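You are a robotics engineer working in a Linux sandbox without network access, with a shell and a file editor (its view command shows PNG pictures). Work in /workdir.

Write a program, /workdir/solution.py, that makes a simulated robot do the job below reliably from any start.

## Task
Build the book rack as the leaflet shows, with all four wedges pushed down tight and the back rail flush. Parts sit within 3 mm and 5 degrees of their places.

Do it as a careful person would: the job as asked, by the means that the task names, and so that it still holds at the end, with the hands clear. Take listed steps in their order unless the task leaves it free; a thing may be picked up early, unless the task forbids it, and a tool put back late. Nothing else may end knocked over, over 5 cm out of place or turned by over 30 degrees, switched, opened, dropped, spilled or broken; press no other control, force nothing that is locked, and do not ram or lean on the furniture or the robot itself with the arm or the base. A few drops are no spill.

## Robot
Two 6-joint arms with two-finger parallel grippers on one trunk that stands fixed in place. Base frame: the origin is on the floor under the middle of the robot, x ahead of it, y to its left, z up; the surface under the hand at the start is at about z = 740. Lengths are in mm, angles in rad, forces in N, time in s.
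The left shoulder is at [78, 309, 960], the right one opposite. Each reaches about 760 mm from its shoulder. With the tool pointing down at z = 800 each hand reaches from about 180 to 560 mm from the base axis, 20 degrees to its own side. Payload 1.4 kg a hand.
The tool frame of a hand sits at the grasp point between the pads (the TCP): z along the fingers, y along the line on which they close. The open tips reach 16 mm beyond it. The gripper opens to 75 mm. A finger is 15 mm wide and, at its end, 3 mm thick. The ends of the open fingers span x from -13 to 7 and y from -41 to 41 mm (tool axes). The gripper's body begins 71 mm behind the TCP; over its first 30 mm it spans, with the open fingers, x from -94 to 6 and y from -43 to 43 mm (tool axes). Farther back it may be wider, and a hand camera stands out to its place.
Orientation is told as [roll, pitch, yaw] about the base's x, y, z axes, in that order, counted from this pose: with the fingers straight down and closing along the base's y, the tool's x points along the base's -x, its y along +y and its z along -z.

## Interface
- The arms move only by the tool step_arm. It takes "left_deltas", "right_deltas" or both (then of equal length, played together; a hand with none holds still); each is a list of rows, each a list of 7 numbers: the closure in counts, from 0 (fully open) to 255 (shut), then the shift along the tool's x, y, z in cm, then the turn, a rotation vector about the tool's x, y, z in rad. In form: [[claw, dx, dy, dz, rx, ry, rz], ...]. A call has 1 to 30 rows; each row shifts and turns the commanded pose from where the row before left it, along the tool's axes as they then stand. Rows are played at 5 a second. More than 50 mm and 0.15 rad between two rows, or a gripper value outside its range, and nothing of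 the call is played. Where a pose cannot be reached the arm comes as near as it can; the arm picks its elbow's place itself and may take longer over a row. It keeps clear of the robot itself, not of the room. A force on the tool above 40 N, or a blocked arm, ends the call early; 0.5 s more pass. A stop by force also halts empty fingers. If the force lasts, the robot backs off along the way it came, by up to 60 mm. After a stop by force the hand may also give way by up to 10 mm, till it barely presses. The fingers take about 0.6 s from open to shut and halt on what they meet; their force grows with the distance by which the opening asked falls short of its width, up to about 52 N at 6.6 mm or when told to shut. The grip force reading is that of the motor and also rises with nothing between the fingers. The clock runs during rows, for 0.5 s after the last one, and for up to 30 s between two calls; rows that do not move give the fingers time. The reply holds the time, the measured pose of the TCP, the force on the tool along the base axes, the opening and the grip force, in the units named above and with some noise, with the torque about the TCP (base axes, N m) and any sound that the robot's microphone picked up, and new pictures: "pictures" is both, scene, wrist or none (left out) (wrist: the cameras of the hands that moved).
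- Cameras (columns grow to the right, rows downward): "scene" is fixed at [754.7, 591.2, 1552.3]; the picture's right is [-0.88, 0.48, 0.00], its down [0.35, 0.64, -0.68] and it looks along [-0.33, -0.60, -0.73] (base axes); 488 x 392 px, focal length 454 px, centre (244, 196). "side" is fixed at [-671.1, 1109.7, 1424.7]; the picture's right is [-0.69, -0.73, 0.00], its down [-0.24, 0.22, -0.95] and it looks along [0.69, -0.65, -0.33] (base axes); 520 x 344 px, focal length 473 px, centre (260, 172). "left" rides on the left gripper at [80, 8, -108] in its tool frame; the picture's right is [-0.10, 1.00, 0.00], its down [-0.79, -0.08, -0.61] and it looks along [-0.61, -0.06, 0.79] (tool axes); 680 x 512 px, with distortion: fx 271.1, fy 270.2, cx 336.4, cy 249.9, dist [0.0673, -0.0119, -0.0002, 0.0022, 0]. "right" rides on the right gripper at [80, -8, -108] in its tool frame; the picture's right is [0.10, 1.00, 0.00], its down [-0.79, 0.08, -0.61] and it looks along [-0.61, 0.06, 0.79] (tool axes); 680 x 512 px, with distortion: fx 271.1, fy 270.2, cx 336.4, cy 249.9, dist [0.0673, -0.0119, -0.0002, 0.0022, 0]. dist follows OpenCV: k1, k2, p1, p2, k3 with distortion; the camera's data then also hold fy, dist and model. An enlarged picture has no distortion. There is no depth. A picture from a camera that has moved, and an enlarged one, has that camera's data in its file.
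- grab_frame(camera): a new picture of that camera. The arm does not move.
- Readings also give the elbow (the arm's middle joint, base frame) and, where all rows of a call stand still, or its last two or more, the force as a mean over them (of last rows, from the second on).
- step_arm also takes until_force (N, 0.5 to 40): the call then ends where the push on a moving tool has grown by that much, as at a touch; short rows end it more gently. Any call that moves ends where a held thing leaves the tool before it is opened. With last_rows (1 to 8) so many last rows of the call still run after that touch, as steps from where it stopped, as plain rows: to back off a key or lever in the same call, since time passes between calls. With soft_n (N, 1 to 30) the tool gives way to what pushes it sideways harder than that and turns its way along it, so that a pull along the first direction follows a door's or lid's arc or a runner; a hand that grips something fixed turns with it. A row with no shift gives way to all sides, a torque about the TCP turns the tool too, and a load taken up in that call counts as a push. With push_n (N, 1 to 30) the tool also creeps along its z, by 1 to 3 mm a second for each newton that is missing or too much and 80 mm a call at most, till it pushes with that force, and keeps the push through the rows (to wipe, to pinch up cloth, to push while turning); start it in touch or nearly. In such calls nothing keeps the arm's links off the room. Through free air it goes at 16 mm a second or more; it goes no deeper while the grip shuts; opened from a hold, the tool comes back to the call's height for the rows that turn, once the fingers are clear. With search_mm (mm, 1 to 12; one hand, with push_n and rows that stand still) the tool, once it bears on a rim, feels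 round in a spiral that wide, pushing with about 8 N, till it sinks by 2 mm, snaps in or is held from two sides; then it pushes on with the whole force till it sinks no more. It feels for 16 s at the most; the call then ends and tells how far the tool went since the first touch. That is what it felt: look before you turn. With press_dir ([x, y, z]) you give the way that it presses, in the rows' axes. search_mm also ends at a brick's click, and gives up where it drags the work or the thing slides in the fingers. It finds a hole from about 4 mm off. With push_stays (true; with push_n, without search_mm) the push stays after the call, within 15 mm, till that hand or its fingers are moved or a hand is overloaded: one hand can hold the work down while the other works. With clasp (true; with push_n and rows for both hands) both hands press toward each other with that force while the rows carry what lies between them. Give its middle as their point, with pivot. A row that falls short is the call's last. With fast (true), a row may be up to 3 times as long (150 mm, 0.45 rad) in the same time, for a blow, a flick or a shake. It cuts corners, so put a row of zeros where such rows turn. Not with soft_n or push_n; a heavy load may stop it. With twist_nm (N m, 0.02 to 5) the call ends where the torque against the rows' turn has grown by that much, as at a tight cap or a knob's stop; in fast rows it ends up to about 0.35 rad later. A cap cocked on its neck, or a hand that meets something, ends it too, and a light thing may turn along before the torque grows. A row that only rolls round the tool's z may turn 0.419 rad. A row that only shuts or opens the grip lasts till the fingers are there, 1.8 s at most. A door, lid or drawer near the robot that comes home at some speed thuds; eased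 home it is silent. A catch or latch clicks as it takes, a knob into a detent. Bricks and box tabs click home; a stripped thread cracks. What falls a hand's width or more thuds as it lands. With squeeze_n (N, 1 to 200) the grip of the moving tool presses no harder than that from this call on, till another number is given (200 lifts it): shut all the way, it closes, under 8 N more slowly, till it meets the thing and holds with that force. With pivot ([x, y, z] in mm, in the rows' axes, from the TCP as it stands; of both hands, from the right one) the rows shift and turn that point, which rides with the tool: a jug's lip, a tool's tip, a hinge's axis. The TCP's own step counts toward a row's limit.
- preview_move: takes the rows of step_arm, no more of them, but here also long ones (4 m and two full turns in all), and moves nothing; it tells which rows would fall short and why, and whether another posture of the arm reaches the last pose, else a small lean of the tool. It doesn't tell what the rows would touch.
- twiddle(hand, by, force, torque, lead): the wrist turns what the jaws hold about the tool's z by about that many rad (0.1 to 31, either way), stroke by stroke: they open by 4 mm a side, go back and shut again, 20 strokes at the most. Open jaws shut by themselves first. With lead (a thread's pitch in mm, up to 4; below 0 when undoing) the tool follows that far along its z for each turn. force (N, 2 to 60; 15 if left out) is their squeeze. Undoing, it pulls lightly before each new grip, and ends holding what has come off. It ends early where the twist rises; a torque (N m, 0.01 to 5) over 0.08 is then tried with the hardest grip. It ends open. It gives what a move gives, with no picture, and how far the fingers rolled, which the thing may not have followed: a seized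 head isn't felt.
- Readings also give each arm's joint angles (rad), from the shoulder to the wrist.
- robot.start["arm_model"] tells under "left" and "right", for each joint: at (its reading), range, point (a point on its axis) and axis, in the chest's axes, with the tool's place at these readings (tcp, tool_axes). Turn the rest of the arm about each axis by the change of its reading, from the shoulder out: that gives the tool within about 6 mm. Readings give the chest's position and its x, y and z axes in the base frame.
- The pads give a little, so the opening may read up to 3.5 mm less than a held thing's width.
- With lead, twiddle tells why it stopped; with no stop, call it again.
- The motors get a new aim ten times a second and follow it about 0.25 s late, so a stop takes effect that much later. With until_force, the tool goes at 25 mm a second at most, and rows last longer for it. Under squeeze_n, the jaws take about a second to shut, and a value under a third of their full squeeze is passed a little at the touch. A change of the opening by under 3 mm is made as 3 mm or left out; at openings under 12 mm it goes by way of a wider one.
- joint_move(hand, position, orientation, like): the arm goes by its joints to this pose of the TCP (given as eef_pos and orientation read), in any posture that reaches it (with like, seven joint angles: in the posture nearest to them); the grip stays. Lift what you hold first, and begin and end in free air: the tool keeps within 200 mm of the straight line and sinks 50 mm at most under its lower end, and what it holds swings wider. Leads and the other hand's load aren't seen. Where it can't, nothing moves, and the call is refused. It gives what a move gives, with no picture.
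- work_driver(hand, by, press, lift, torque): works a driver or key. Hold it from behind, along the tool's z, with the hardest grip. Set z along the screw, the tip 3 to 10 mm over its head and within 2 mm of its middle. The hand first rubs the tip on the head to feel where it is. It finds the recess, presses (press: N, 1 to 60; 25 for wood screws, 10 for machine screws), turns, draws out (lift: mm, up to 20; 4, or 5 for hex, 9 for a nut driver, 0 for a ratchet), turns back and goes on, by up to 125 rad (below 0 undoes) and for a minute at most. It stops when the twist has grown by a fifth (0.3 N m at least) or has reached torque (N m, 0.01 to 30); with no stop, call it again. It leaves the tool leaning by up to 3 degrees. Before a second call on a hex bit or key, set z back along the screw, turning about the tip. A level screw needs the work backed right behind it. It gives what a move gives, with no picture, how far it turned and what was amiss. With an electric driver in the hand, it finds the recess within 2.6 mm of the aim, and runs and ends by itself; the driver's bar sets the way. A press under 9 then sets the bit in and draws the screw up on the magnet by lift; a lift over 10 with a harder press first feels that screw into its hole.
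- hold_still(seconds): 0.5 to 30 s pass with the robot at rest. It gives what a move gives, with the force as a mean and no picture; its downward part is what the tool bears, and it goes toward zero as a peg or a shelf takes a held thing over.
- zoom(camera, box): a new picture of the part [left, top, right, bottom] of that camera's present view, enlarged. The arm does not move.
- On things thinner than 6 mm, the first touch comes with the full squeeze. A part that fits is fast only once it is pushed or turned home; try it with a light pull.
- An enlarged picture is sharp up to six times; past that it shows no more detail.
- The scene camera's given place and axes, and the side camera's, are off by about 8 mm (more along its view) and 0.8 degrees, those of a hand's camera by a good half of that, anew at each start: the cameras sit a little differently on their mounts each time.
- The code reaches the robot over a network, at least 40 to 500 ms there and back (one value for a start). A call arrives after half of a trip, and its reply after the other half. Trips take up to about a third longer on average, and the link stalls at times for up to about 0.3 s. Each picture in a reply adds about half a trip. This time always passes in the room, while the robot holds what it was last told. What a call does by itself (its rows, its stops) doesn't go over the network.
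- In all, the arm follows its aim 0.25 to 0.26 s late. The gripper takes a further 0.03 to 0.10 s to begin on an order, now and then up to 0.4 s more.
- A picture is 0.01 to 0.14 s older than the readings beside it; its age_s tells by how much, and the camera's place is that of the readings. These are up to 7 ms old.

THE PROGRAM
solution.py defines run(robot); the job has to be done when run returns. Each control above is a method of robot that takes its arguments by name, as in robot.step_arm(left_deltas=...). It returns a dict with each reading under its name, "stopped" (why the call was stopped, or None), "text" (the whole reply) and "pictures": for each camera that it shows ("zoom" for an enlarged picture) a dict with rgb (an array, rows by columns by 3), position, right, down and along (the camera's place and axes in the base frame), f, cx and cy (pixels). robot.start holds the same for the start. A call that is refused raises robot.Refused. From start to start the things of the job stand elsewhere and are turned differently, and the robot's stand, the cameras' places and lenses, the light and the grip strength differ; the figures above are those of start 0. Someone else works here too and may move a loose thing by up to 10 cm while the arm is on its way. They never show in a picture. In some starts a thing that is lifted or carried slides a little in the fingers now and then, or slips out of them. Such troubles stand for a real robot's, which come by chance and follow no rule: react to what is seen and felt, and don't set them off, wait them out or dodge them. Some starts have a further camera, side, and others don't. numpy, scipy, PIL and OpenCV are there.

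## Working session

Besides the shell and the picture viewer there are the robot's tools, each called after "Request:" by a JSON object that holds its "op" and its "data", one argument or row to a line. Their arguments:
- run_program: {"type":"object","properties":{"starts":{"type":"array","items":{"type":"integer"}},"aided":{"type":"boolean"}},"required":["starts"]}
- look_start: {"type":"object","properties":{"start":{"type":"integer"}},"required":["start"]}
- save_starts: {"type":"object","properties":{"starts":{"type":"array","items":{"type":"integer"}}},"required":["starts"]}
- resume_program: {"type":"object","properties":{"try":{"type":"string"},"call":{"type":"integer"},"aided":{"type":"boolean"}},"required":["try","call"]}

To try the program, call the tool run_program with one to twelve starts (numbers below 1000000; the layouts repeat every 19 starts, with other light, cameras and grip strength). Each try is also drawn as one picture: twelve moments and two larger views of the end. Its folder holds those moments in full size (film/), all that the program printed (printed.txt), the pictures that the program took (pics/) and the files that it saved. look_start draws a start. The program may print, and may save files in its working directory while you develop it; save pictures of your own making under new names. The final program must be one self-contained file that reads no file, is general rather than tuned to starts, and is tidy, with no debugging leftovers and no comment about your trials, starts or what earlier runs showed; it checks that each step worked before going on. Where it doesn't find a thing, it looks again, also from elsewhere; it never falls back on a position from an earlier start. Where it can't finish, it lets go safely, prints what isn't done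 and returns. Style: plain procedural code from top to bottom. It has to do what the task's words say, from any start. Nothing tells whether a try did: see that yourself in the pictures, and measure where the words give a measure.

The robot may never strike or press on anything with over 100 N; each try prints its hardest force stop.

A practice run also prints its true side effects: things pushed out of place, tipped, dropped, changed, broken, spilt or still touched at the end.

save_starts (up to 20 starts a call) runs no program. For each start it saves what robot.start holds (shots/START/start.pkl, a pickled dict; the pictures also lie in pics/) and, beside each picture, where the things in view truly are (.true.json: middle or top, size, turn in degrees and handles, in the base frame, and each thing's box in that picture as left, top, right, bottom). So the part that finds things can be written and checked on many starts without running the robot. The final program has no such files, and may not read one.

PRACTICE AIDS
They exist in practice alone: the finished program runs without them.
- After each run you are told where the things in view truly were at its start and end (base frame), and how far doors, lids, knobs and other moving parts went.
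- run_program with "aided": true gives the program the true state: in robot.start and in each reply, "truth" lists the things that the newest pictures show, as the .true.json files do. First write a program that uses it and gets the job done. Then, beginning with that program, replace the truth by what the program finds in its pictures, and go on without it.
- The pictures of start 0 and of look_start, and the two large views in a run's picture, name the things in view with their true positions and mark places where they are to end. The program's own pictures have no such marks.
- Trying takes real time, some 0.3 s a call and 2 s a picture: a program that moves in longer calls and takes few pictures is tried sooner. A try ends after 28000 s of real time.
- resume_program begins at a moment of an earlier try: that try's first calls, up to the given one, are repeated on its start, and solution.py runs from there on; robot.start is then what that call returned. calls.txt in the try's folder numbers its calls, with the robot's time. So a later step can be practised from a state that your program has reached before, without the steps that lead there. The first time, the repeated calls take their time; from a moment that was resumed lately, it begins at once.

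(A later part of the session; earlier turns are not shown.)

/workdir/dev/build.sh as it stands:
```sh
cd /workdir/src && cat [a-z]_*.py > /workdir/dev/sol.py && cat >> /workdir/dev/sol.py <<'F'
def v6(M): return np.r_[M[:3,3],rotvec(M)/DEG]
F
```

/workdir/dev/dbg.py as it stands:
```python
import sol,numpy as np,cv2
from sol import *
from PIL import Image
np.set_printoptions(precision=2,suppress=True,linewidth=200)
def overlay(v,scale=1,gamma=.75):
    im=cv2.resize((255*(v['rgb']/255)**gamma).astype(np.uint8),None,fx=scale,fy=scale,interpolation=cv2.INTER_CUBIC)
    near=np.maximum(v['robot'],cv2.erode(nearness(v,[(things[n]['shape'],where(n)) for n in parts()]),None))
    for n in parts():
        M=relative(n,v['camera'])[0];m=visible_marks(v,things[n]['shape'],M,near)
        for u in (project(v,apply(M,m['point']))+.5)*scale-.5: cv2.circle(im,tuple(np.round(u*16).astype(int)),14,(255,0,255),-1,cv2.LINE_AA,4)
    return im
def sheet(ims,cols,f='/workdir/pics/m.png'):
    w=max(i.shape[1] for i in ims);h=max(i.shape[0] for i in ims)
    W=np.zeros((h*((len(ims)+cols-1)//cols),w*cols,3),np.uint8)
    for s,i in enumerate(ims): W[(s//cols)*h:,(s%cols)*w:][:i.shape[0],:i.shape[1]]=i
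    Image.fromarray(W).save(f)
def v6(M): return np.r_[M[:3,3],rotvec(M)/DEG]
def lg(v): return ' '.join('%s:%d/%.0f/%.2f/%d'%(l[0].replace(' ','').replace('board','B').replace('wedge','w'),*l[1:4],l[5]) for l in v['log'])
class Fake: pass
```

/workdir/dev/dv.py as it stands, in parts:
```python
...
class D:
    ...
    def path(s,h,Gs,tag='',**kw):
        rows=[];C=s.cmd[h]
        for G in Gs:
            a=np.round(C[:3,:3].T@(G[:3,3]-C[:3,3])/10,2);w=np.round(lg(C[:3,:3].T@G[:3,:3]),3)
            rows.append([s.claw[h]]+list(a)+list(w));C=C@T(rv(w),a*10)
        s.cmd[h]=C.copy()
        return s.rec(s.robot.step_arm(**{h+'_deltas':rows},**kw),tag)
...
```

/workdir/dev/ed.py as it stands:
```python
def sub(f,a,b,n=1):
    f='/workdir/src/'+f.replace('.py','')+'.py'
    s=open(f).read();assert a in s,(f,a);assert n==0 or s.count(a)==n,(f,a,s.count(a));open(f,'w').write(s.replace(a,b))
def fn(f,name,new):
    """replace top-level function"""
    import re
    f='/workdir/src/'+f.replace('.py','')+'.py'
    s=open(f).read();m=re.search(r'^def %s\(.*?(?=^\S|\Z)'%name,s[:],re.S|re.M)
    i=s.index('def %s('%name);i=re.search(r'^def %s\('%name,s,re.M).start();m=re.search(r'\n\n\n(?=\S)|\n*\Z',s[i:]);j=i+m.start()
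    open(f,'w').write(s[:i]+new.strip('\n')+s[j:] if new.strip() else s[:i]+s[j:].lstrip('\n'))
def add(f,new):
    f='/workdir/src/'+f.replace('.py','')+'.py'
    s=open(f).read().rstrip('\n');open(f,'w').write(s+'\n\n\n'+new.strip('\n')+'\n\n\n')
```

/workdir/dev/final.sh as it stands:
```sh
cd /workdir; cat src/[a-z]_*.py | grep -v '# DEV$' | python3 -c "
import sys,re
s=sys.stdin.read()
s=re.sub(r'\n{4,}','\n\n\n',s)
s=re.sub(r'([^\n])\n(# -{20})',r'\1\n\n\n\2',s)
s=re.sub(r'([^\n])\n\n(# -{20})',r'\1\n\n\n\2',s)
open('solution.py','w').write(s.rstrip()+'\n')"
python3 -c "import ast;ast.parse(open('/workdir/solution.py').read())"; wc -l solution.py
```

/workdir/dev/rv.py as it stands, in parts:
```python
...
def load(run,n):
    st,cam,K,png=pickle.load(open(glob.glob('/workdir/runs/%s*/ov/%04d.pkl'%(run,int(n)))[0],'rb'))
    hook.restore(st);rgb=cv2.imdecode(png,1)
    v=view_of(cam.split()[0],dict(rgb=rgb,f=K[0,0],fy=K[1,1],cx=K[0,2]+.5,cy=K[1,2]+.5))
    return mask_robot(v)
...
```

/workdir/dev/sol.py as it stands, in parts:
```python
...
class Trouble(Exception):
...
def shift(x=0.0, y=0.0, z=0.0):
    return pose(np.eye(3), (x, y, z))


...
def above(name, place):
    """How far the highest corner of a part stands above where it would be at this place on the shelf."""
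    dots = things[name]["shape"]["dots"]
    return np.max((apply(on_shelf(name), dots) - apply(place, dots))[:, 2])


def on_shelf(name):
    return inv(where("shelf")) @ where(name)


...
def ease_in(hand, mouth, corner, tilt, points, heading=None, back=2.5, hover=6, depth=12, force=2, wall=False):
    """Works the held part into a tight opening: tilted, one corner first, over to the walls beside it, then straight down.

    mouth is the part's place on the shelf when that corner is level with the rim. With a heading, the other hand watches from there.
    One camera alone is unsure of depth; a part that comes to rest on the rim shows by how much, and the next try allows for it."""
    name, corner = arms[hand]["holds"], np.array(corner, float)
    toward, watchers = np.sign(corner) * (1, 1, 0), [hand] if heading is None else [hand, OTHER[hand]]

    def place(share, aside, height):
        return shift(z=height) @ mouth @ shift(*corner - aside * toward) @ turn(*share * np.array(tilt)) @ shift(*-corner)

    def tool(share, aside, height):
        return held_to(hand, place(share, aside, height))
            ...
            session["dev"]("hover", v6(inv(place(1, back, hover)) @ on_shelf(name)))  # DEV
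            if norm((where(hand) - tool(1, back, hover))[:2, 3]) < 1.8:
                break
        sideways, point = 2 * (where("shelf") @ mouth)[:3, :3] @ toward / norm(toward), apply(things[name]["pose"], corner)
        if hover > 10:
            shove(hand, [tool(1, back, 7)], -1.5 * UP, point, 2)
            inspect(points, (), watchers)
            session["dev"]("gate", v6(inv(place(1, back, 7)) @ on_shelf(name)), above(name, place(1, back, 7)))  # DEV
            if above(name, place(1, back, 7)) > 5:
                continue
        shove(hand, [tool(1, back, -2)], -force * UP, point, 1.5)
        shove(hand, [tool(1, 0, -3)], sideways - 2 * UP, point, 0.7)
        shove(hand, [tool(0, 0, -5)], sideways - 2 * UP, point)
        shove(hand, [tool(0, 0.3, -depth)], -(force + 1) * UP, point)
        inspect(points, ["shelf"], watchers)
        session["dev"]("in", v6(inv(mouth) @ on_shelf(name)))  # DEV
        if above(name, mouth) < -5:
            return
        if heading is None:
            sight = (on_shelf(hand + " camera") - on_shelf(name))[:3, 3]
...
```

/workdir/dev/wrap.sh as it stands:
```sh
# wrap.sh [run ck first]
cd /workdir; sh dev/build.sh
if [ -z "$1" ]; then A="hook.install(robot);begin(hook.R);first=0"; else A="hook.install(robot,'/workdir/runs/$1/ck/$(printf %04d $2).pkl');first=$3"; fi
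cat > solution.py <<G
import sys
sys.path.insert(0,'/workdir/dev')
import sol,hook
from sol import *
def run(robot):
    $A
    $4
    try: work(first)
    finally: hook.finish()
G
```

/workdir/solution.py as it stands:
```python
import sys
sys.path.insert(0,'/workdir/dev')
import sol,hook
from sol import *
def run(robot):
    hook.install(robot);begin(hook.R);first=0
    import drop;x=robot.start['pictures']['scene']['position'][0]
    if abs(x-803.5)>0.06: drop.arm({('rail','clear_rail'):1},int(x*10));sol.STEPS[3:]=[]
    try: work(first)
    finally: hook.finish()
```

```bash
cd /workdir && awk '$1>=405 && $1<=445' runs/052_start206/dev.txt | grep -v ' see ' | cut -c1-150; python3 - <<'E'
import pickle,numpy as np
np.set_printoptions(precision=2,suppress=True,linewidth=150)
L=pickle.load(open('/workdir/runs/052_start206/log.pkl','rb'))
for n,k,kw,r,a in L:
    if 408<=n<=436 and 'right_deltas' in kw: print(n,np.degrees(np.array(r['right_joint angles'])[[0,1,3,4,5,6]]),np.degrees(a['right']['aim']),r['right_eef_pos'])
E
```

```text
410 1114 settle right [-0.05 -0.02  0.58 -0.29 -0.29  0.14] [2.88 0.48]
411 1117 settle right [ 0.04 -0.13  0.13 -0.21  0.04  0.16] [0.29 0.18]
413 1117 hover [ 1.45  0.85  0.19  0.08 -0.06 -0.05]
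416 1122 gate [ 0.67  0.3   4.05  0.5  -0.88 -0.05] 5.21
421 1136 settle right [-0.04  0.21 -0.06  0.02  0.07 -0.15] [1.38 0.12]
422 1140 settle right [-0.05  0.18 -0.21  0.15  0.04 -0.1 ] [0.68 0.08]
424 1140 hover [ 1.    1.29  0.43  0.1  -0.11 -0.07]
427 1145 gate [-1.64  1.14  2.58  1.31  0.7  -0.1 ] 5.97
432 1158 settle right [ 0.26 -0.05 -0.   -0.05 -0.02  0.01] [1.38 0.26]
433 1162 settle right [-0.1  -0.27  0.25 -0.28  0.05  0.15] [1.01 0.35]
435 1162 hover [ 0.14  1.98 -0.72  0.08  0.37  0.18]
436 1168 settle right [ 0.07  0.05  0.04  0.02  0.01 -0.01] [0.67 0.12]
438 1168 hover [ 1.25  1.23  0.44  0.11 -0.04 -0.09]
441 1174 gate [-0.09  1.39  2.76  1.51  0.3  -0.15] 6.32
410 [ 13.52  26.87  92.07  63.71  63.08 -75.97] [ 13.41  26.83  92.78  63.32  62.77 -75.83] [402.1, -179.8, 888.2]
411 [ 13.29  26.99  92.7   63.6   62.8  -75.97] [ 13.39  26.85  92.77  63.35  62.78 -75.88] [399.9, -180.1, 885.9]
414 [ 13.52  27.5   94.31  61.19  62.8  -75.97] [ 13.46  27.8   94.45  61.    62.79 -75.91] [399.7, -179.3, 875.8]
417 [ 13.52  27.39  94.31  61.42  62.8  -75.97] [ 13.73  27.69  93.94  61.25  62.75 -75.7 ] [399.4, -179.5, 876.4]
418 [ 13.98  27.1   90.41  65.32  63.2  -75.52] [ 13.85  27.42  90.74  65.66  63.03 -75.66] [403.0, -176.5, 894.0]
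421 [ 13.58  27.5   91.62  64.8   62.91 -75.69] [ 13.55  27.72  91.59  64.82  62.92 -75.89] [398.7, -179.1, 887.1]
422 [ 13.58  27.62  91.79  64.69  62.91 -75.92] [ 13.52  27.73  91.6   64.78  62.9  -75.92] [398.6, -179.3, 886.1]
425 [ 13.58  28.71  93.22  62.8   62.91 -75.92] [ 13.57  28.55  93.42  62.15  62.9  -75.92] [397.6, -179.3, 873.3]
428 [ 13.58  28.71  93.11  62.91  62.91 -75.92] [ 13.84  28.99  92.8   62.76  62.86 -75.65] [397.3, -179.6, 873.8]
429 [ 14.32  28.19  90.53  65.32  64.11 -75.4 ] [ 14.27  27.7   90.32  65.95  64.19 -75.32] [400.7, -178.0, 886.9]
432 [ 14.09  27.9   91.1   65.2   64.23 -75.29] [ 14.34  27.86  91.1   65.14  64.23 -75.26] [399.0, -180.0, 886.1]
433 [ 14.38  28.07  90.99  65.32  64.11 -75.4 ] [ 14.28  27.88  91.11  65.12  64.2  -75.31] [398.5, -177.9, 885.7]
436 [ 14.32  27.67  91.27  64.92  64.23 -75.17] [ 14.35  27.83  91.18  65.03  64.28 -75.25] [399.3, -178.7, 886.7]
```

```bash
cd /workdir && cat src/c_filter.py; awk '$1>=411 && $1<=445' runs/052_start206/dev.txt | grep ' see ' | cut -c1-260
```

```text
# ---------------------------------------------------------------- what is known of the world
# Every thing has six unknowns: a pose on its parent, or for an arm the errors of its joint readings.

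things = {}
arms = {}
session = {}


def spread(x, y, z, rx, ry, rz):
    """A covariance from standard deviations in mm and degrees."""
    return np.diag([x, y, z, rx * DEG, ry * DEG, rz * DEG]) ** 2


def about(M, cov):
    """A covariance told in the axes of this pose on a thing, in the thing's own axes."""
    return adjoint(M) @ cov @ adjoint(M).T


def believe(name, cov, **facts):
    """Enters a thing or replaces what is known of it."""
    if name not in things:
        things[name] = {"at": slice(6 * len(things), 6 * len(things) + 6), "parent": None, "shape": None,
                        "play": np.zeros((6, 6)), "dropped": False, "fallen": False}
        session["cov"] = np.pad(session["cov"], (0, 6))
    things[name].update(facts)
    at = things[name]["at"]
    session["cov"][at, :] = session["cov"][:, at] = 0
    session["cov"][at, at] = cov


def doubt(name, cov, keep=1.0):
    """Adds doubt to a thing, after scaling the old doubt down to this share."""
    at = things[name]["at"]
    session["cov"][at, :] *= keep
    session["cov"][:, at] *= keep
    session["cov"][at, at] += cov


def frame(name):
    """A thing's pose in the room, and how its twist there depends on the unknowns."""
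    if name is None:
        return np.eye(4), np.zeros((6, len(session["cov"])))
    if name in HANDS:
        base, J = frame(name + " base")
        M, twists, _ = forward(name, arms[name]["q"] + joint_error(name))
        J[:, things[name + " offset"]["at"]] = J[:, things[name + " slack"]["at"]] = adjoint(base) @ twists
        return base @ M, J
    M, J = frame(things[name]["parent"])
    M = M @ things[name]["pose"]
    J[:, things[name]["at"]] = adjoint(M)
    return M, J


def where(name):
    return frame(name)[0]


def joint_error(hand):
    return things[hand + " offset"]["angles"] + things[hand + " slack"]["angles"]


def relative(name, origin):
    """A thing's pose as seen from another, and how its own twist depends on the unknowns."""
    (M, J), (C, K) = frame(name), frame(origin)
    return inv(C) @ M, adjoint(inv(M)) @ (J - K)


def correct(name, origin, best, information):
    """Kalman update: the thing stands at this pose as seen from the origin, on evidence of this weight."""
    J = relative(name, origin)[1]
    PJ = session["cov"] @ J.T
    S = J @ PJ
    for _ in range(2):
        step = PJ @ solve(S, twist_of(inv(relative(name, origin)[0]) @ best))
        for t in things.values():
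            if "angles" in t:
                t["angles"] = t["angles"] + step[t["at"]]
            else:
                t["pose"] = t["pose"] @ expo(step[t["at"]])
    cov = session["cov"] - PJ @ solve(np.eye(6) + information @ S, information) @ PJ.T
    session["cov"] = (cov + cov.T) / 2


SLACK = np.diag(np.array([0.2, 0.12, 0.15, 0.2, 0.2, 0.2]) * DEG) ** 2


def note_tool(hand, tool):
    """Takes in a reading of the tool's pose. The farther an arm has moved, the less is left of its passing errors."""
    q = inverse(hand, tool)[0]
    moved = max(0, norm(q - arms[hand]["q"]) - 0.002)
    keep = np.exp(-moved / 0.5 - 0.15 * min(1, moved / 0.01))
    things[hand + " slack"]["angles"] *= keep
    doubt(hand + " slack", SLACK * (1 - keep ** 2), keep)
    arms[hand]["q"] = q


def note(reply):
    for hand in HANDS:
        note_tool(hand, reading(reply, hand))
        arms[hand]["opening"] = reply[hand + "_opening"]
    return reply


def camera_pose(picture):
    u, _, v = np.linalg.svd(np.c_[picture["right"], picture["down"], picture["along"]])
    return pose(u @ v, picture["position"])


def begin(robot):
    """Sets up the arms and cameras from the first readings."""
    things.clear()
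    arms.clear()
    start = robot.start
    session.update(robot=robot, cov=np.zeros((0, 0)), dice=np.random.default_rng(0), lenses={})
    for hand in HANDS:
        tool = reading(start, hand)
        arms[hand] = {"q": inverse(hand, tool)[0], "command": tool, "claw": 0, "holds": None,
                      "way": np.zeros(6), "push": np.zeros(6), "friction": FRICTION, "sag": SAG}
        arms[hand]["aim"] = arms[hand]["q"]
        believe(hand + " base", spread(8, 8, 8, 0.4, 0.4, 0.4), pose=np.eye(4))
        believe(hand + " offset", np.diag(np.array([0.8, 0.8, 0.8, 3.5, 2, 2]) * DEG) ** 2, angles=np.zeros(6))
        believe(hand + " slack", SLACK, angles=np.zeros(6))
        mount = arms[hand]["mount"] = inv(tool) @ camera_pose(start["pictures"][hand])
        believe(hand + " camera", spread(3.5, 3.5, 7, 0.4, 0.4, 0.4), parent=hand, pose=mount)
    for name, picture in start["pictures"].items():
        session["lenses"][name] = {key: picture[key] for key in ("f", "cx", "cy")} | {"size": picture["rgb"].shape[1::-1]}
        if name not in HANDS:
            believe(name + " camera", spread(7, 7, 11, 0.7, 0.7, 0.7), pose=camera_pose(picture))
    note(start)


412 1117 see right camera shelf:32/3/1.00/1 rightB:163/2/0.82/4 rail:147/1/0.87/1 leftB:31/0/0.95/1 divider:86/0/0.94/3 stands:42/0/0.99/0 w3:11/1/0.95/1
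413 1117 see left camera shelf:104/2/1.00/0 rail:215/1/0.93/7 rightB:105/0/0.84/6 leftB:172/0/0.79/2 divider:137/0/0.88/1 stands:23/0/0.98/1 w2:46/0/0.97/2 w1:13/0/0.97/0
415 1122 see right camera shelf:29/2/1.00/1 rightB:172/2/0.78/1 rail:141/0/0.94/0 leftB:28/0/0.88/1 divider:82/0/0.89/3 stands:39/0/0.99/2 w3:17/1/0.97/0
416 1122 see left camera shelf:134/2/1.00/0 rail:211/1/0.74/3 rail:211/23/0.96/2 MOVED:0/0/0.00/0 rightB:95/0/0.82/5 leftB:155/0/0.76/2 divider:124/0/0.86/2 stands:33/0/0.99/2 w2:45/0/0.97/2 w1:13/0/1.00/0
419 1129 see right camera shelf:47/7/0.98/2 rail:152/3/0.70/0 rail:152/19/0.88/1 MOVED:0/0/0.00/0 rightB:170/4/0.78/9 leftB:35/0/0.95/4 divider:90/0/0.91/3 stands:44/1/1.00/4
420 1129 see left camera shelf:128/2/0.98/1 rail:219/1/0.96/11 rightB:116/0/0.89/3 leftB:182/0/0.80/4 divider:151/0/0.87/1 w2:45/0/0.97/2 w1:13/0/0.97/0
423 1140 see right camera shelf:32/2/1.00/0 rightB:163/2/0.86/2 rail:147/1/0.91/0 leftB:31/0/0.90/1 divider:90/0/0.93/3 stands:42/0/1.00/1
424 1140 see left camera shelf:128/2/1.00/1 rail:216/1/0.96/5 rightB:104/0/0.86/4 leftB:172/0/0.79/1 divider:135/0/0.87/1 stands:24/0/1.00/1 w2:45/0/0.97/1 w1:13/0/0.89/0
426 1145 see right camera shelf:26/2/1.00/4 rightB:179/2/0.83/5 rail:141/0/0.74/0 rail:141/18/0.92/0 MOVED:0/0/0.00/0 leftB:25/0/0.93/1 divider:81/0/0.98/3 stands:37/0/1.00/0 w3:17/1/0.97/0 w4:10/0/1.00/0
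427 1145 see left camera shelf:128/2/0.98/1 rail:211/1/0.87/8 rightB:91/0/0.86/5 leftB:154/0/0.80/2 divider:122/0/0.86/1 stands:37/0/0.96/1 w2:44/0/0.97/1 w1:12/0/0.97/0
430 1152 see right camera shelf:37/6/1.00/4 rightB:161/2/0.76/5 rail:146/1/0.93/0 leftB:30/0/0.89/6 divider:81/0/1.00/3 stands:39/1/1.00/3
431 1152 see left camera shelf:135/2/1.00/0 rail:218/1/0.95/8 rightB:108/0/0.92/6 leftB:173/0/0.81/1 divider:138/0/0.88/1 stands:21/0/0.98/1 w2:44/0/0.96/2 w1:13/0/0.97/0
434 1162 see right camera shelf:32/3/1.00/0 rightB:166/2/0.84/6 rail:146/1/0.91/0 leftB:29/0/1.00/3 divider:86/0/0.95/2 stands:40/0/1.00/1 w3:10/0/0.89/0
435 1162 see left camera shelf:128/2/1.00/0 rail:218/1/0.96/6 rightB:102/0/0.89/4 leftB:165/0/0.78/0 divider:131/0/0.87/1 stands:26/0/1.00/0 w2:44/0/0.96/1 w1:13/0/0.97/0
437 1168 see right camera shelf:33/2/1.00/0 rightB:166/2/0.78/4 rail:145/0/0.86/0 leftB:29/0/1.00/2 divider:84/0/0.97/2 stands:39/0/1.00/1 w3:10/0/1.00/0
438 1168 see left camera shelf:135/2/0.98/0 rail:221/1/0.93/3 rightB:106/0/0.90/4 leftB:169/0/0.78/0 divider:137/0/0.87/1 stands:23/0/1.00/0 w2:44/0/0.96/1 w1:11/0/1.00/0
440 1174 see right camera shelf:27/2/1.00/5 rightB:179/2/0.76/3 rail:143/0/0.71/0 rail:143/17/0.90/0 MOVED:0/0/0.00/0 leftB:25/0/0.83/1 divider:80/0/0.97/3 stands:33/0/1.00/1 w3:18/0/0.97/0 w4:11/0/1.00/0
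441 1174 see left camera shelf:134/2/1.00/0 rail:210/1/0.94/6 rightB:92/0/0.85/6 leftB:153/0/0.79/1 divider:123/0/0.85/2 stands:34/0/0.99/0 w2:44/0/0.96/2 w1:11/0/0.91/0
444 1180 see right camera shelf:40/6/1.00/3 rail:146/1/0.93/0 rightB:157/2/0.83/8 leftB:27/0/1.00/10 divider:81/0/0.99/1 stands:37/1/1.00/7 w3:12/0/0.87/0
445 1180 see left camera shelf:118/2/1.00/1 rail:216/1/0.95/11 rightB:106/0/0.91/3 leftB:173/0/0.86/1 divider:139/0/0.88/1 stands:22/0/0.98/0 w2:44/0/0.97/2 w1:13/0/1.00/0
```

```bash
cd /workdir && sed -n '1,/^def clear_rail/p' src/h_steps.py; grep -n -E 'DROP|TROUBLE|STOPPED|SOUND' runs/033_start137/dev.txt runs/033_start140/dev.txt | cut -c1-200; python3 - <<'E'
import pickle,numpy as np
np.set_printoptions(precision=1,suppress=True,linewidth=150)
for s in (137,140):
    L=pickle.load(open('/workdir/runs/033_start%d/log.pkl'%s,'rb'))
    k0=next(i for i,l in enumerate(L) if l[3].get('stopped'))
    for n,k,kw,r,a in L[k0-4:k0+2]:
        print(s,n,k,len(kw.get('right_deltas',[])),r['t'],r['right_eef_pos'],r['right_opening'],r['right_finger_force'],str(r.get('stopped'))[:60])
E
```

```text
# ---------------------------------------------------------------- the steps of the leaflet

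def rail_grips(places, rolls=(0,)):
    return [(shift(0, y, 21 if roll else 17.6) @ turn(y=roll) @ aimed(90, lean), abs(y) / 300 + abs(roll) / 20 + abs(lean - 25) / 100)
            for y in places for lean in (10, 25, 40) for roll in rolls]


def clear_rail():
runs/033_start137/dev.txt:23:35 86 STOPPED step_arm stopped in row 9 (right hand): the held thing left the tool; the commanded pose is now the measured one
runs/033_start137/dev.txt:24:35 86 TROUBLE the right hand was stopped: stopped in row 9 (right hand): the held thing left the tool; the commanded pose is now the measured one
runs/033_start137/dev.txt:38:64 170 TROUBLE no hand can reach the rail
runs/033_start137/dev.txt:42:74 192 TROUBLE no hand can reach the rail
runs/033_start137/dev.txt:46:84 213 TROUBLE no hand can reach the rail
runs/033_start140/dev.txt:20:28 74 STOPPED step_arm stopped in row 7 (right hand): the held thing left the tool; the commanded pose is now the measured one
runs/033_start140/dev.txt:21:28 74 TROUBLE the right hand was stopped: stopped in row 7 (right hand): the held thing left the tool; the commanded pose is now the measured one
137 30 step_arm 9 74.6 [603.0, -74.8, 761.2] 35.9 0.1 None
137 31 step_arm 3 76.0 [603.1, -74.5, 761.4] 11.5 58.2 None
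137 32 step_arm 1 76.8 [603.0, -74.3, 761.5] 11.5 58.3 None
137 33 step_arm 9 79.2 [602.4, -75.6, 790.2] 11.5 58.3 None
137 35 step_arm 30 85.5 [561.0, -89.1, 887.9] 0.0 44.7 stopped in row 9 (right hand): the held thing left the tool;
137 36 step_arm 0 86.3 [561.0, -89.1, 887.7] 0.0 44.6 None
140 22 step_arm 1 55.1 [340.3, -30.0, 760.1] 11.6 52.8 None
140 23 step_arm 9 57.6 [339.3, -32.3, 796.1] 11.6 52.7 None
140 25 step_arm 30 67.4 [410.5, -266.7, 940.0] 11.6 52.4 None
140 26 step_arm 14 70.9 [408.4, -281.7, 794.6] 11.2 52.7 None
140 28 step_arm 11 73.8 [423.2, -279.6, 783.0] 0.0 41.0 stopped in row 7 (right hand): the held thing left the tool;
140 29 step_arm 0 74.7 [423.2, -279.6, 783.1] 0.0 40.6 None
```

```bash
cd /workdir && cat > /tmp/e.py <<'E'
import sys;sys.path.insert(0,'/workdir/dev')
from ed import *
sub('h_steps','''            if above(name, place(1, back, 7)) > 5:
                continue
''','''            if above(name, place(1, back, 7)) > 5:
                mouth = shift(y=np.clip((mouth - on_shelf(name))[1, 3] / 2, -1, 1)) @ mouth
                continue
''')
sub('h_steps','''    One camera alone is unsure of depth; a part that comes to rest on the rim shows by how much, and the next try allows for it."""''',
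'''    A part that comes to rest on the rim shows how far off it was, and the next try allows for that."""''')
E
python3 /tmp/e.py && sh dev/final.sh && python3 - <<'E'
import ast,re,collections
s=open('/workdir/solution.py').read();t=ast.parse(s)
names=collections.Counter(n.id for n in ast.walk(t) if isinstance(n,ast.Name) and isinstance(n.ctx,ast.Load))
for n in t.body:
    if isinstance(n,ast.FunctionDef):
        if not names[n.name]: print('unused function',n.name)
        loads={m.id for m in ast.walk(n) if isinstance(m,ast.Name) and isinstance(m.ctx,ast.Load)}
        for m in ast.walk(n):
            if isinstance(m,ast.Name) and isinstance(m.ctx,ast.Store) and m.id not in loads and m.id!='_': print('unused local',n.name,m.id)
            if isinstance(m,ast.arg) and m.arg not in loads: print('unused arg',n.name,m.arg)
    if isinstance(n,ast.Assign):
        for m in ast.walk(n):
            if isinstance(m,ast.Name) and isinstance(m.ctx,ast.Store) and not names[m.id]: print('unused global',m.id)
print(max(map(len,s.split('\n'))),[l for l in s.split('\n') if '#' in l and '-----' not in l])
E
sed -n '/^def stand_wedge/,/^def square_boards/p' solution.py
```

```text
1740 solution.py
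unused global _
unused global JOINTS
unused function run
149 ['# Axes of every part as it sits in the rack: x to the back, y along the shelf, z up from its lowest point.', "# The kit as it comes: each part's shape and its place in the stands, counted from under the left board.", '# Every thing has six unknowns: a pose on its parent, or for an arm the errors of its joint readings.', '# Room that the arms keep out of, counted from the stands: the leaflet behind, the other kit to the left, the wall to the right.']
def stand_wedge(hand, taker):
    """Stands the held wedge on its tip on the shelf, where the taker can get the right grip on it."""
    name, options = arms[hand]["holds"], []
    for x, y, yaw in corners((-35, 0, 35), (-60, -30, 30, 60), range(0, 360, 15)):
        M = where("shelf") @ shift(x, y, 39) @ turn(z=yaw)
        for other in (M @ WEDGE_GRIP, M @ turn(z=180) @ WEDGE_GRIP):
            options.append((max(strain(hand, grip_for(hand, M)), strain(taker, other)) + abs(x) / 200, M, other))
    boxes = part_boxes([name])
    for cost, M, other in sorted(options, key=lambda option: option[0])[:60]:
        room = [clearance(h, joints_for(h, shift(z=20 * (h == hand)) @ tool), 34, boxes) for h, tool in ((hand, grip_for(hand, M)), (taker, other))]
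        if cost < 1.1 and min(room) > 15:
            break
    else:
        raise Trouble("there is no place to hand the %s over" % name)
    spot = inv(where("shelf")) @ M
    points = apply(spot, corners((-50, 50), (-50, 50), (0, 90)))
    travel(hand, held_to(hand, shift(z=36) @ spot))
    inspect(points, [name], [hand])
    settle(hand, held_to(hand, shift(z=8) @ spot), within=1.3)
    inspect(points, (), [hand])
    for force in (1, 1.7, 2.4):
        shove(hand, [held_to(hand, shift(z=-2) @ spot)], -force * UP, speed=2)
        inspect(points, (), [hand])
        here = on_shelf(name)
        if here[2, 3] < 39.4:
            break
    release(hand, "shelf", shift(*here[:2, 3], 39) @ turn(z=yaw_of(here)), spread(1.5, 1.5, 0.1, 0.1, 0.1, 2), spread(1, 1, 0, 0, 0, 2))
    lift(hand)
    inspect(points, (), [hand])
    park(hand)


def fetch_wedge(name, hand):
    """Gets a wedge into a hand, gripped so that the fingers will clear the end board."""
    if things[name]["parent"] == OTHER[hand] or (things[name]["parent"] != hand and not ranked_grips(name, [(WEDGE_GRIP, 0)], 34, [hand])):
        carrier = take(name, [(shift(0, 3, 66) @ aimed(-90, lean), abs(lean - 25) / 100) for lean in (0, 12, 25, 40)], 10)
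        lift(carrier)
        stand_wedge(carrier, hand)
    take(name, [(WEDGE_GRIP, 0)], 10, [hand])
    lift(hand)


def fit_wedge(name, hand, x):
    """Step 3: puts a wedge through a tenon, lets it settle, grips it anew and pushes it down tight."""
    end = SIDE[hand]
    points = corners((-60, 60), (120 * end, 160 * end), (10, 115))
    fetch_wedge(name, hand)
    mouth = wedge_place(x, end, 129.5, 39, 5)
    side = min((1, -1), key=lambda side: strain(hand, held_to(hand, mouth @ turn(y=8 * side))))
    ease_in(hand, mouth, (5 * side, -4.5, 0), (-2, 8 * side, 0), points, depth=18, wall=True)
    release(hand, "shelf", wedge_place(x, end, 129.5, 7), spread(0.3, 0.2, 3, 0.3, 0.7, 0.7), spread(0, 0.2, 2, 0.3, 0, 0))
    inspect(points, (), [hand])
    for force in (17, 21, 25):
        glide(hand, where(name) @ shift(y=1) @ WEDGE_GRIP, speed=3)
        set_claw(hand, 0)
        bear_down(hand, name, force, (0, 15, 30))
        set_claw(hand, 28)
        glide(hand, where(name) @ shift(0, 2, 25) @ WEDGE_GRIP)
        inspect(points, ["shelf", name, hand + " board"], [hand])
        if on_shelf(name)[2, 3] < 6.2:
            lift(hand, 20)
            return park(hand)
    raise Trouble("the %s does not go down" % name)


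def notch_of(hand):
    """How far out from the middle of the shelf the notch of an end board lies."""
    return SIDE[hand] * apply(on_shelf(hand + " board"), (49, 0, 113))[1]


def square_boards():
```

```bash
cd /workdir && grep -v '# DEV$' src/d_vision.py
```

```text
# ---------------------------------------------------------------- seeing

TONES = np.array([[1 / 3, 1 / 3, 1 / 3], [1.73, -1.73, 0], [1, 1, -2]], np.float32)
NEAREST, FEW_MARKS, GOOD_FIT, SURE_FIT = 30, 10, 0.5, 0.68
ON_TABLE = spread(3, 3, 0, 0, 0, 1.5)
SINKING = spread(0, 0, 16, 0, 0, 0)
FOUND = inv(spread(3, 3, 3, 1, 1, 1))


def view_of(camera, picture):
    """A picture without distortion, as brightness, red against green and yellow against blue."""
    K = np.array([[picture["f"], 0, picture["cx"] - 0.5], [0, picture.get("fy", picture["f"]), picture["cy"] - 0.5], [0, 0, 1]])
    rgb = np.ascontiguousarray(picture["rgb"])
    if "dist" in picture:
        lens, K = K, K @ np.diag([1.09, 1.09, 1])
        rgb = cv2.undistort(rgb, lens, np.array(picture["dist"], float), None, K)
    tones = np.log(rgb.astype(np.float32) + 12) @ TONES.T
    return {"camera": camera + " camera", "rgb": rgb, "K": K, "tones": cv2.GaussianBlur(tones, (0, 0), 0.8), "slopes": {},
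            "robot": np.zeros(rgb.shape[:2], np.float32)}


def project(view, P):
    return P[..., :2] / np.maximum(P[..., 2:], 1) * np.diag(view["K"])[:2] + view["K"][:2, 2]


def across(view, P, D):
    """The unit normals, in the picture, of edges through the points P along D."""
    d = project(view, P + D) - project(view, P)
    return d[..., ::-1] * (-1, 1) / (norm(d, axis=-1, keepdims=True) + 1e-9)


def lookup(image, U):
    """The image's values at these pixels; zero outside of it."""
    flat = U.reshape(-1, U.shape[-2], 2).astype(np.float32)
    values = np.concatenate([cv2.remap(image, flat[i:i + 30000], None, cv2.INTER_LINEAR) for i in range(0, len(flat), 30000)])
    return values.reshape(U.shape[:-1] + image.shape[2:])


def gripper_solids(tool, opening):
    return [(FINGERS[s], tool @ shift(y=s * opening / 2)) for s in (1, -1)] + [(PALM, tool)]


def link_solids(hand, q):
    """Rough boxes round the upper arm, the forearm and the wrist."""
    base = where(hand + " base")
    tool, twists, joints = forward(hand, q + joint_error(hand))
    joints, side = apply(base, [*joints[1:4], apply(tool, (-44, 0, -166))]), base[:3, :3] @ twists[3:, 1]
    return [(LINK, pose(np.c_[np.cross(side, b - a) / norm(b - a) * deep, side * wide, (b - a) / 100], a))
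            for a, b, deep, wide in zip(joints, joints[1:], (1, 1, 1.4), (1, 1, 1.4))]


def robot_solids(hand):
    return gripper_solids(where(hand), arms[hand]["opening"]) + link_solids(hand, arms[hand]["q"])


def before_lens(loop):
    """The part of a polygon, in the camera's axes, that lies ahead of the lens."""
    if loop[:, 2].min() >= NEAREST:
        return loop
    corners = []
    for a, b in zip(loop, np.roll(loop, -1, 0)):
        if a[2] >= NEAREST:
            corners.append(a)
        if (a[2] >= NEAREST) != (b[2] >= NEAREST):
            corners.append(a + (b - a) * (NEAREST - a[2]) / (b[2] - a[2]))
    return np.array(corners)


def nearness(view, solids):
    """One over the depth of the nearest of these solids, at each pixel."""
    height, width = view["rgb"].shape[:2]
    K, camera = view["K"], inv(where(view["camera"]))
    near = np.zeros((height, width), np.float32)
    xs, ys = (np.arange(width) - K[0, 2]) / K[0, 0], (np.arange(height) - K[1, 2]) / K[1, 1]
    for solid, M in solids:
        M = camera @ M
        for loops, normal in solid["faces"]:
            normal = M[:3, :3] @ normal
            level = normal @ apply(M, loops[0][0])
            if level > -1e-3:
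                continue
            loops = [loop for loop in (before_lens(apply(M, loop)) for loop in loops) if len(loop)]
            if not loops:
                continue
            U = [project(view, loop) for loop in loops]
            (x0, y0), (x1, y1) = np.maximum(U[0].min(0), 0).astype(int), np.minimum(U[0].max(0) + 2, (width, height)).astype(int)
            if x1 > x0 and y1 > y0:
                inside = np.zeros((y1 - y0, x1 - x0), np.uint8)
                cv2.fillPoly(inside, [np.round((u - (x0, y0)) * 16).astype(np.int32) for u in U], 1, shift=4)
                plane = (normal[0] * xs[x0:x1] + normal[1] * ys[y0:y1, None] + normal[2]) / level
                near[y0:y1, x0:x1] = np.maximum(near[y0:y1, x0:x1], np.minimum(plane, 1 / loops[0][:, 2].min()) * inside)
    return near


def parts():
    return [name for name, t in things.items() if t["shape"] is not None]


def part_boxes(leaving_out=()):
    return [(things[n]["shape"]["boxes"], where(n)) for n in parts() if n not in leaving_out]


def gap(dots, boxes):
    """The least distance from points in the room to boxes; below 0 inside one."""
    least = 200.0
    for b, M in boxes:
        out = np.abs(apply(inv(M), dots)[:, None] - b.mean(2)) - np.diff(b)[..., 0] / 2
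        least = min(least, np.min(norm(np.maximum(out, 0), axis=2) + np.minimum(out.max(2), 0)))
    return least


def marks_on(solid, counts):
    """Points spread over a shape's edges, so many on each, with the edge's direction, faces and number."""
    E = solid["edges"]
    edge = np.repeat(np.arange(len(E)), counts)
    share = (np.arange(len(edge)) - np.repeat(np.cumsum(counts) - counts, counts) + 0.5) / counts[edge]
    along = (E[:, 1] - E[:, 0])[edge]
    return {"point": E[edge, 0] + along * share[:, None], "along": along / norm(along, axis=1, keepdims=True),
            "faces": E[edge, 2:], "edge": edge, "worth": (0.7 + 0.3 * counts[edge]) ** -0.5}


def pick(marks, chosen):
    return {key: values[chosen] for key, values in marks.items()}


def visible_marks(view, solid, M, near):
    """The marks on the outlines and creases of a shape at M, in the camera's axes, that nothing hides.

    Where a mark has bare table on one side, "wood" tells on which side of it the part lies."""
    E = solid["edges"]
    A, B = apply(M, E[:, 0]), apply(M, E[:, 1])
    facing = -np.einsum("efi,ei->ef", E[:, 2:] @ M[:3, :3].T, (A + B) / norm(A + B, axis=1, keepdims=True))
    shows = (facing[:, 0] * facing[:, 1] < 0) | ((facing.min(1) > 0.13) & (np.sum(E[:, 2] * E[:, 3], 1) < 0.6))
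    shows &= np.maximum(A[:, 2], B[:, 2]) > NEAREST
    marks = marks_on(solid, np.minimum(norm(project(view, A) - project(view, B), axis=1) / 6 + 0.3, 150).astype(int) * shows)
    P = apply(M, marks["point"])
    U = project(view, P)
    inside = (P[:, 2] > NEAREST) & (U > 4).all(1) & (U < np.array(near.shape[::-1]) - 5).all(1)
    N = across(view, P, marks["along"] @ M[:3, :3].T)

    def near_at(offset):
        V = np.round(U + offset * N).astype(int) * inside[:, None]
        return near[V[:, 1], V[:, 0]]

    marks["rim"] = (facing.min(1) < 0)[marks["edge"]]
    marks["wood"] = ((near_at(2) > 0).astype(int) - (near_at(-2) > 0)) * solid["wooden"]
    return pick(marks, inside & (near_at(0) * (P[:, 2] - 1.5) < 1))


def edge_score(view, marks, poses, blur):
    """For each pose in the camera's axes, how strongly the picture shows edges where the marks fall."""
    if blur not in view["slopes"]:
        tones = cv2.GaussianBlur(view["tones"], (0, 0), blur)
        gx, gy = cv2.Sobel(tones, -1, 1, 0) * blur, cv2.Sobel(tones, -1, 0, 1) * blur
        free = view["robot"] == 0
        view["slopes"][blur] = [(a * b) @ np.ones(3, np.float32) * free for a, b in ((gx, gx), (gx, 2 * gy), (gy, gy))]
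    points, along, faces = (marks[key].astype(np.float32) for key in ("point", "along", "faces"))
    scores = []
    for i in range(0, len(poses), 250):
        M = poses[i:i + 250, :3].astype(np.float32)
        rows = (view["K"].astype(np.float32) @ M).transpose(1, 0, 2)
        (u, v, w), (du, dv, dw) = rows[..., :3] @ points.T + rows[..., 3:], rows[..., :3] @ along.T
        u, v = u / np.maximum(w, 1), v / np.maximum(w, 1)
        nx, ny = v * dw - dv, du - u * dw
        xx, xy, yy = (cv2.remap(image, u, v, cv2.INTER_LINEAR) for image in view["slopes"][blur])
        slope = np.sqrt(np.abs(xx * nx * nx + xy * nx * ny + yy * ny * ny) / (nx * nx + ny * ny + 1e-9))
        eye = -np.einsum("nij,ni->nj", M[..., :3], M[..., 3])
        front = np.logical_or(*[eye @ faces[:, k].T > np.sum(points * faces[:, k], 1) for k in (0, 1)])
        scores.append((np.minimum(slope, 1.5) * front) @ marks["worth"].astype(np.float32))
    return np.concatenate(scores)


def scatter(poses, cov, count):
    """Random poses round these."""
    dice = session["dice"]
    twists = dice.multivariate_normal(np.zeros(6), cov, count, method="eigh", check_valid="ignore")
    steps = np.tile(np.eye(4), (count, 1, 1))
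    steps[:, :3, :3] = Rotation.from_rotvec(twists[:, 3:]).as_matrix()
    steps[:, :3, 3] = twists[:, :3] + np.cross(twists[:, 3:], twists[:, :3]) / 2
    return np.concatenate([poses, poses[dice.integers(len(poses), size=count)] @ steps])


def climb(view, marks, poses, cov, blurs):
    """The best pose among these and ever closer random ones round the best."""
    marks = pick(marks, session["dice"].permutation(len(marks["edge"]))[:160])
    for blur in blurs:
        poses = poses[np.argsort(-edge_score(view, marks, poses, blur))[:max(12, len(poses) // 150)]]
        cov = cov / 7
        best, poses = poses[0], scatter(poses, cov, 60 * len(poses))
    return best


def nearest_edges(view, U, N, wood, reach):
    """How far along its normal each mark lies from the likeliest edge within reach, and that edge's strength."""
    steps = np.arange(-reach - 2, reach + 3)
    grid = U[:, None, None] + N[:, None, None] * steps[:, None] + (N[:, ::-1] * (-1, 1))[:, None, None] * np.array([-2, 0, 2])[:, None, None]
    line = lookup(view["tones"], grid).mean(1)
    change = line[:, 2:] - line[:, :-2]
    slope = norm(change, axis=2) * np.where(wood[:, None] == 0, 1, np.clip(wood[:, None] * change[..., 1] / 0.06, 0, 1))
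    before, here, after = slope[:, :-2], slope[:, 1:-1], slope[:, 2:]
    merit = np.sqrt(here) * (here >= after) * (here > before) * np.exp(-(steps[2:-2] / reach) ** 2)
    at = np.arange(len(U)), merit.argmax(1)
    fine = 0.5 * (before[at] - after[at]) / np.minimum(before[at] - 2 * here[at] + after[at], -1e-6)
    return steps[2:-2][at[1]] + np.clip(fine, -0.5, 0.5), here[at] * (merit[at] > 0)


def pixel_rates(view, marks, M):
    """The marks' pixels and normals, and how far a twist of the thing moves each along its normal."""
    P = apply(M, marks["point"])
    N, f = across(view, P, marks["along"] @ M[:3, :3].T), view["K"][0, 0]
    rate = (np.c_[N, -np.sum(N * P[:, :2], 1) / P[:, 2]] * f / P[:, 2:]) @ M[:3, :3]
    return project(view, P), N, np.c_[rate, np.cross(marks["point"], rate)], f / P[:, 2]


def snap(view, marks, M, expected, cov):
    """Draws a pose onto the picture's edges. Gives it, the weight of the evidence and the share of marks that fit."""
    alike = 0.7 + 0.3 * np.bincount(marks["edge"])[marks["edge"]]
    for reach in (6, 5, 4, 3, 3, 3):
        U, N, rates, scale = pixel_rates(view, marks, M)
        miss, strength = nearest_edges(view, U, N, marks["wood"], reach)
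        weight = np.clip(strength / 0.15, 0, 1) / (1 + (3 * miss / reach) ** 2) ** 2 / (0.3 ** 2 + (0.2 * scale) ** 2) / alike
        information = rates.T @ (rates * weight[:, None])
        pull = cov @ rates.T @ (weight * miss) - twist_of(inv(expected) @ M)
        M = M @ expo(solve(np.eye(6) + cov @ information, pull))
    fits = (np.abs(miss) < 1 + 0.3 * scale) & (strength > 0.07)
    return M, information, np.average(fits, weights=np.where(marks["rim"], 1, 0.25) / np.sqrt(alike))


def match(view, name, free=False, close=np.zeros((6, 6)), enough=GOOD_FIT):
    """Fits one part in a view and corrects the filter. Gives the share of its edges that fit, or None if it is out of sight.

    A free part counts as moved by its play if that fits clearly better. close is the weight of what a search
    has already found in this view."""
    solid, camera = things[name]["shape"], where(view["camera"])
    expected, J = relative(name, view["camera"])
    others = np.maximum(view["robot"], nearness(view, [(things[n]["shape"], where(n)) for n in parts() if n != name]))

    def marks_at(M):
        return visible_marks(view, solid, M, np.maximum(others, cv2.erode(nearness(view, [(solid, camera @ M)]), None)))

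    def best_fit(cov):
        rough = solve(np.eye(6) + cov @ close, cov)
        blur = np.sqrt(np.percentile(np.sum(rates @ rough * rates, 1), 90))
        fits = [snap(view, marks, expected, expected, cov)]
        if blur > 1.5 and fits[0][2] < 0.95:
            count, blurs = (16000, (3, 3, 2, 1.2, 1.2)) if blur > 25 else (5000, (3, 2, 1.2, 1.2)) if blur > 8 else (1200, (1.2, 1.2, 1.2))
            guess = climb(view, marks, scatter(expected[None], rough * 1.5, count), rough, blurs)
            new_marks = marks_at(guess)
            if len(new_marks["edge"]) >= max(FEW_MARKS, len(marks["edge"]) / 2):
                fits.append(snap(view, new_marks, guess, expected, cov))
        M, information, fit = fits[-1] if fits[-1][2] > fits[0][2] + 0.03 else fits[0]
        step = twist_of(inv(expected) @ M)
        return M, information, fit * (step @ solve(cov, step) < 60)

    marks = marks_at(expected)
    if len(marks["edge"]) < FEW_MARKS:
        return None
    rates, cov = pixel_rates(view, marks, expected)[2], J @ session["cov"] @ J.T
    M, information, fit = best_fit(cov)
    usual = things[name]["play"]
    for play, poor in [(usual, 0.85)] + [(usual + SINKING, 0.8)] * (things[name]["parent"] in HANDS) + [(usual * 16, 0.75)]:
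        if free and fit < poor and play.any() and len(rates) > 25:
            moved = best_fit(cov + play)
            if moved[2] > max(fit + 0.08 + 2 / len(rates), poor - 0.2):
                doubt(name, play)
                M, information, fit = moved
    if fit > enough:
        correct(name, view["camera"], M, information)
    return fit * len(rates) / (len(rates) + 2)


def match_all(view, suspects=()):
    """Fits every part, those that fill most of the picture first. Loose parts, held ones and the suspects may have moved."""
    camera, empty = inv(where(view["camera"])), np.zeros_like(view["robot"])
    size = {n: len(visible_marks(view, things[n]["shape"], camera @ where(n), empty)["edge"]) for n in parts()}
    free = [n for n in size if n in suspects or things[n]["parent"] in (None, *HANDS)]
    return {n: match(view, n, n in free) if size[n] >= FEW_MARKS else None for n in sorted(size, key=size.get, reverse=True)}


def mask_robot(view):
    view["robot"] = cv2.dilate(nearness(view, robot_solids("left") + robot_solids("right")), None, iterations=3)
    return view


def match_fingers(hand, picture):
    """Finds where the camera sits on a hand from the open fingers in its picture."""
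    view = view_of(hand, picture)
    believe("fingers", spread(0.3, 0.3, 0.3, 0.05, 0.05, 0.05), parent=hand, pose=np.eye(4), shape=OPEN_FINGERS)
    fit = match(view, "fingers")
    things["fingers"]["shape"] = None
    return fit is not None and fit > GOOD_FIT


def turned(rests, most=180, step=3):
    """These resting poses, turned every way about the upright."""
    return [turn(z=yaw) @ rest for rest in rests for yaw in np.arange(-most, most, step)]


def candidates(view, solid, rests, region):
    """The resting poses on a grid over the table at which the picture shows wood that no known part accounts for."""
    tones, camera = view["tones"], inv(where(view["camera"]))
    table = np.median(tones[tones[..., 1] <= np.percentile(tones[..., 1], 8)], 0)
    solids = [(things[n]["shape"], where(n)) for n in parts()] + [(TABLE_RIM, where(n)) for n in parts() if n == "stands"]
    known = nearness(view, solids) + view["robot"] > 0
    wood = ((tones[..., 1] > table[1] + 0.33) & (tones[..., 2] > table[2] + 0.22) & ~known).astype(np.uint8)
    wood = cv2.dilate(cv2.morphologyEx(wood, cv2.MORPH_OPEN, None), None).astype(np.float32)
    wood = np.maximum(wood, 0.75 * known, dtype=np.float32)
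    x, y = np.meshgrid(np.arange(*region[0], 6), np.arange(*region[1], 6))
    spots = np.c_[x.ravel(), y.ravel(), np.full(x.size, TABLE)].astype(np.float32)
    middles, halves = solid["boxes"].mean(2), np.diff(solid["boxes"])[..., 0] / 2
    cores = np.vstack([middles + np.maximum(halves - 6, 0) * (sx, sy, sz) for sx in (-1, 0, 1) for sy in (-1, -0.5, 0, 0.5, 1) for sz in (-1, 1)])
    cores = session["dice"].permutation(np.unique(cores, axis=0))[:40]
    poses, seen_from = [], apply(camera, spots)
    for M in rests:
        left, offsets = np.arange(len(spots)), apply(M, cores) @ camera[:3, :3].T
        for count, least in ((2, 0.3), (6, 0.6), (len(cores), 0.82)):
            if len(left):
                left = left[lookup(wood, project(view, seen_from[left] + offsets[:count, None])).mean(0) > least]
        poses += [camera @ shift(*spot) @ M for spot in spots[left]]
    return session["dice"].permutation(poses)[:30000]


def find(view, name, solid, rests, region):
    """Searches a region of the table for a part in any of these resting poses, and enters it if it is there.

    A part that has been dropped may also be propped up a little on something."""
    propped = spread(0, 0, 8, 4, 4, 0) * (name in things and things[name]["dropped"])
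    poses, camera, taken = candidates(view, solid, rests, region), where(view["camera"]), part_boxes()
    lengths = norm(solid["edges"][:, 1] - solid["edges"][:, 0], axis=1)
    marks = marks_on(solid, np.round(lengths * 160 / lengths.sum() + 0.1).astype(int))
    if len(poses):
        poses = poses[np.argsort(-edge_score(view, marks, poses, 2))]
    found = []
    while len(poses) and len(found) < 6 and all(fit < 0.83 for fit, _ in found):
        flat = adjoint(pose((camera @ poses[0])[:3, :3].T, (0, 0, 0)))
        best = camera @ climb(view, marks, poses[:1], flat @ (spread(10, 10, 0, 0, 0, 5) + propped) @ flat.T, (2, 2, 1.2, 1.2))
        facts = {"cov": flat @ (spread(50, 50, 0.2, 0.1, 0.1, 10) + propped) @ flat.T, "play": flat @ ON_TABLE @ flat.T,
                 "parent": None, "pose": best, "shape": solid}
        believe(name, **facts)
        inside = all(low - 15 < at < high + 15 for at, (low, high) in zip(best[:2, 3], region))
        fit = inside and gap(apply(best, solid["dots"]), taken) > -8 and match(view, name, close=FOUND, enough=1)
        found.append((fit or 0, facts))
        poses = poses[norm((poses - poses[0])[:, :3] * (60, 60, 60, 1), axis=(1, 2)) > 30]
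    if found:
        believe(name, **max(found, key=lambda option: option[0])[1])
        if max(fit for fit, _ in found) > SURE_FIT and (match(view, name, close=FOUND, enough=SURE_FIT) or 0) > SURE_FIT:
            return True
        things[name]["shape"] = None
    return False


def photograph(camera, points=None):
    """A new view, enlarged round some points in the room if any are given."""
    robot, lens = session["robot"], session["lenses"][camera]
    if points is not None:
        P, size = apply(inv(where(camera + " camera")), points), np.array(lens["size"])
        U = np.clip(P[:, :2] / np.maximum(P[:, 2:], 1) * lens["f"] + (lens["cx"], lens["cy"]), 0, size)
        share = np.clip(np.max((np.ptp(U, axis=0) + 30) / size), 0.25, 1)
        corner = np.clip((U.min(0) + U.max(0) - share * size) / 2, 0, (1 - share) * size)
    if points is None or share > 0.85:
        picture = robot.grab_frame(camera=camera)["pictures"][camera]
    else:
        picture = robot.zoom(camera=camera, box=[int(u) for u in (*corner, *(corner + share * size))])["pictures"]["zoom"]
    if camera in HANDS:
        note_tool(camera, camera_pose(picture) @ inv(arms[camera]["mount"]))
    return mask_robot(view_of(camera, picture))


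def look(camera, points=None, suspects=()):
    """Takes a picture and fits the parts in it. Gives the share of each part's edges that fit."""
    view = photograph(camera, points)
    return match_all(view, suspects)


def shows(camera, name, enough=SURE_FIT):
    return (look(camera, None, [name])[name] or 0) > enough
```

```bash
cd /workdir && grep -n 'JOINTS' src/*.py dev/hook.py dev/dbg.py | head; sed -i '/^JOINTS = \[0, 1, 3, 4, 5, 6\]$/d' src/*.py && sh dev/wrap.sh 052_start206 352 10 && cat solution.py
```

```text
src/b_arm.py:3:JOINTS = [0, 1, 3, 4, 5, 6]
import sys
sys.path.insert(0,'/workdir/dev')
import sol,hook
from sol import *
def run(robot):
    hook.install(robot,'/workdir/runs/052_start206/ck/0352.pkl');first=10
    
    try: work(first)
    finally: hook.finish()
```

Request:
{"op": "resume_program", "data": {
  "try": "052_start206",
  "call": 352
}}

```text
start 206: the program ran to its end; ended at 1241 s after 116 calls; force stops 0; side effects: none; picture: runs/053_start206/film.png
truly, at the start (base frame, mm): maple shelf middle [544.0, -61.0, 759.0], turned 108.0 degrees; walnut end board middle [515.0, 255.0, 806.0], turned -90.0 degrees; walnut end board middle [515.0, -315.0, 806.0], turned -90.0 degrees; cherry wedge middle [340.0, 260.0, 782.0], turned -90.0 degrees; cherry wedge middle [340.0, 210.0, 782.0], turned -90.0 degrees; cherry wedge middle [340.0, 160.0, 782.0], turned -90.0 degrees; cherry wedge middle [340.0, 110.0, 782.0], turned -90.0 degrees; cherry divider middle [515.0, -385.0, 793.0], turned -90.0 degrees; notched back rail middle [315.0, -62.0, 754.0], turned -74.0 degrees; cherry cap middle [370.0, 490.0, 749.0], turned -90.0 degrees; cherry cap middle [425.0, 490.0, 749.0], turned -90.0 degrees
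truly, at the end (base frame, mm): maple shelf middle [355.0, -125.0, 759.0], turned 93.0 degrees; walnut end board middle [350.0, -8.0, 800.0], turned -87.0 degrees; walnut end board middle [360.0, -243.0, 800.0], turned -87.0 degrees; cherry wedge middle [393.0, -256.0, 784.0], turned 93.0 degrees; cherry wedge middle [329.0, -259.0, 784.0], turned -87.0 degrees; cherry wedge middle [381.0, 8.0, 783.0], turned -87.0 degrees; cherry wedge middle [317.0, 6.0, 784.0], turned -87.0 degrees; cherry divider middle [355.0, -125.0, 814.0], turned -87.0 degrees; notched back rail middle [403.0, -123.0, 846.0], turned -88.0 degrees; grooved post middle [370.0, 730.0, 826.0], turned 180.0 degrees; notched strip middle [370.0, 600.0, 748.0], turned -90.0 degrees; cherry cap middle [370.0, 490.0, 749.0], turned -90.0 degrees; grooved post middle [435.0, 730.0, 826.0], turned 90.0 degrees; notched strip middle [425.0, 600.0, 748.0], turned -90.0 degrees; cherry cap middle [425.0, 490.0, 749.0], turned -90.0 degrees; notched strip middle [480.0, 600.0, 748.0], turned -90.0 degrees
The book rack is built.
calls 468 pics 38 t 1240.3 real 1571
```

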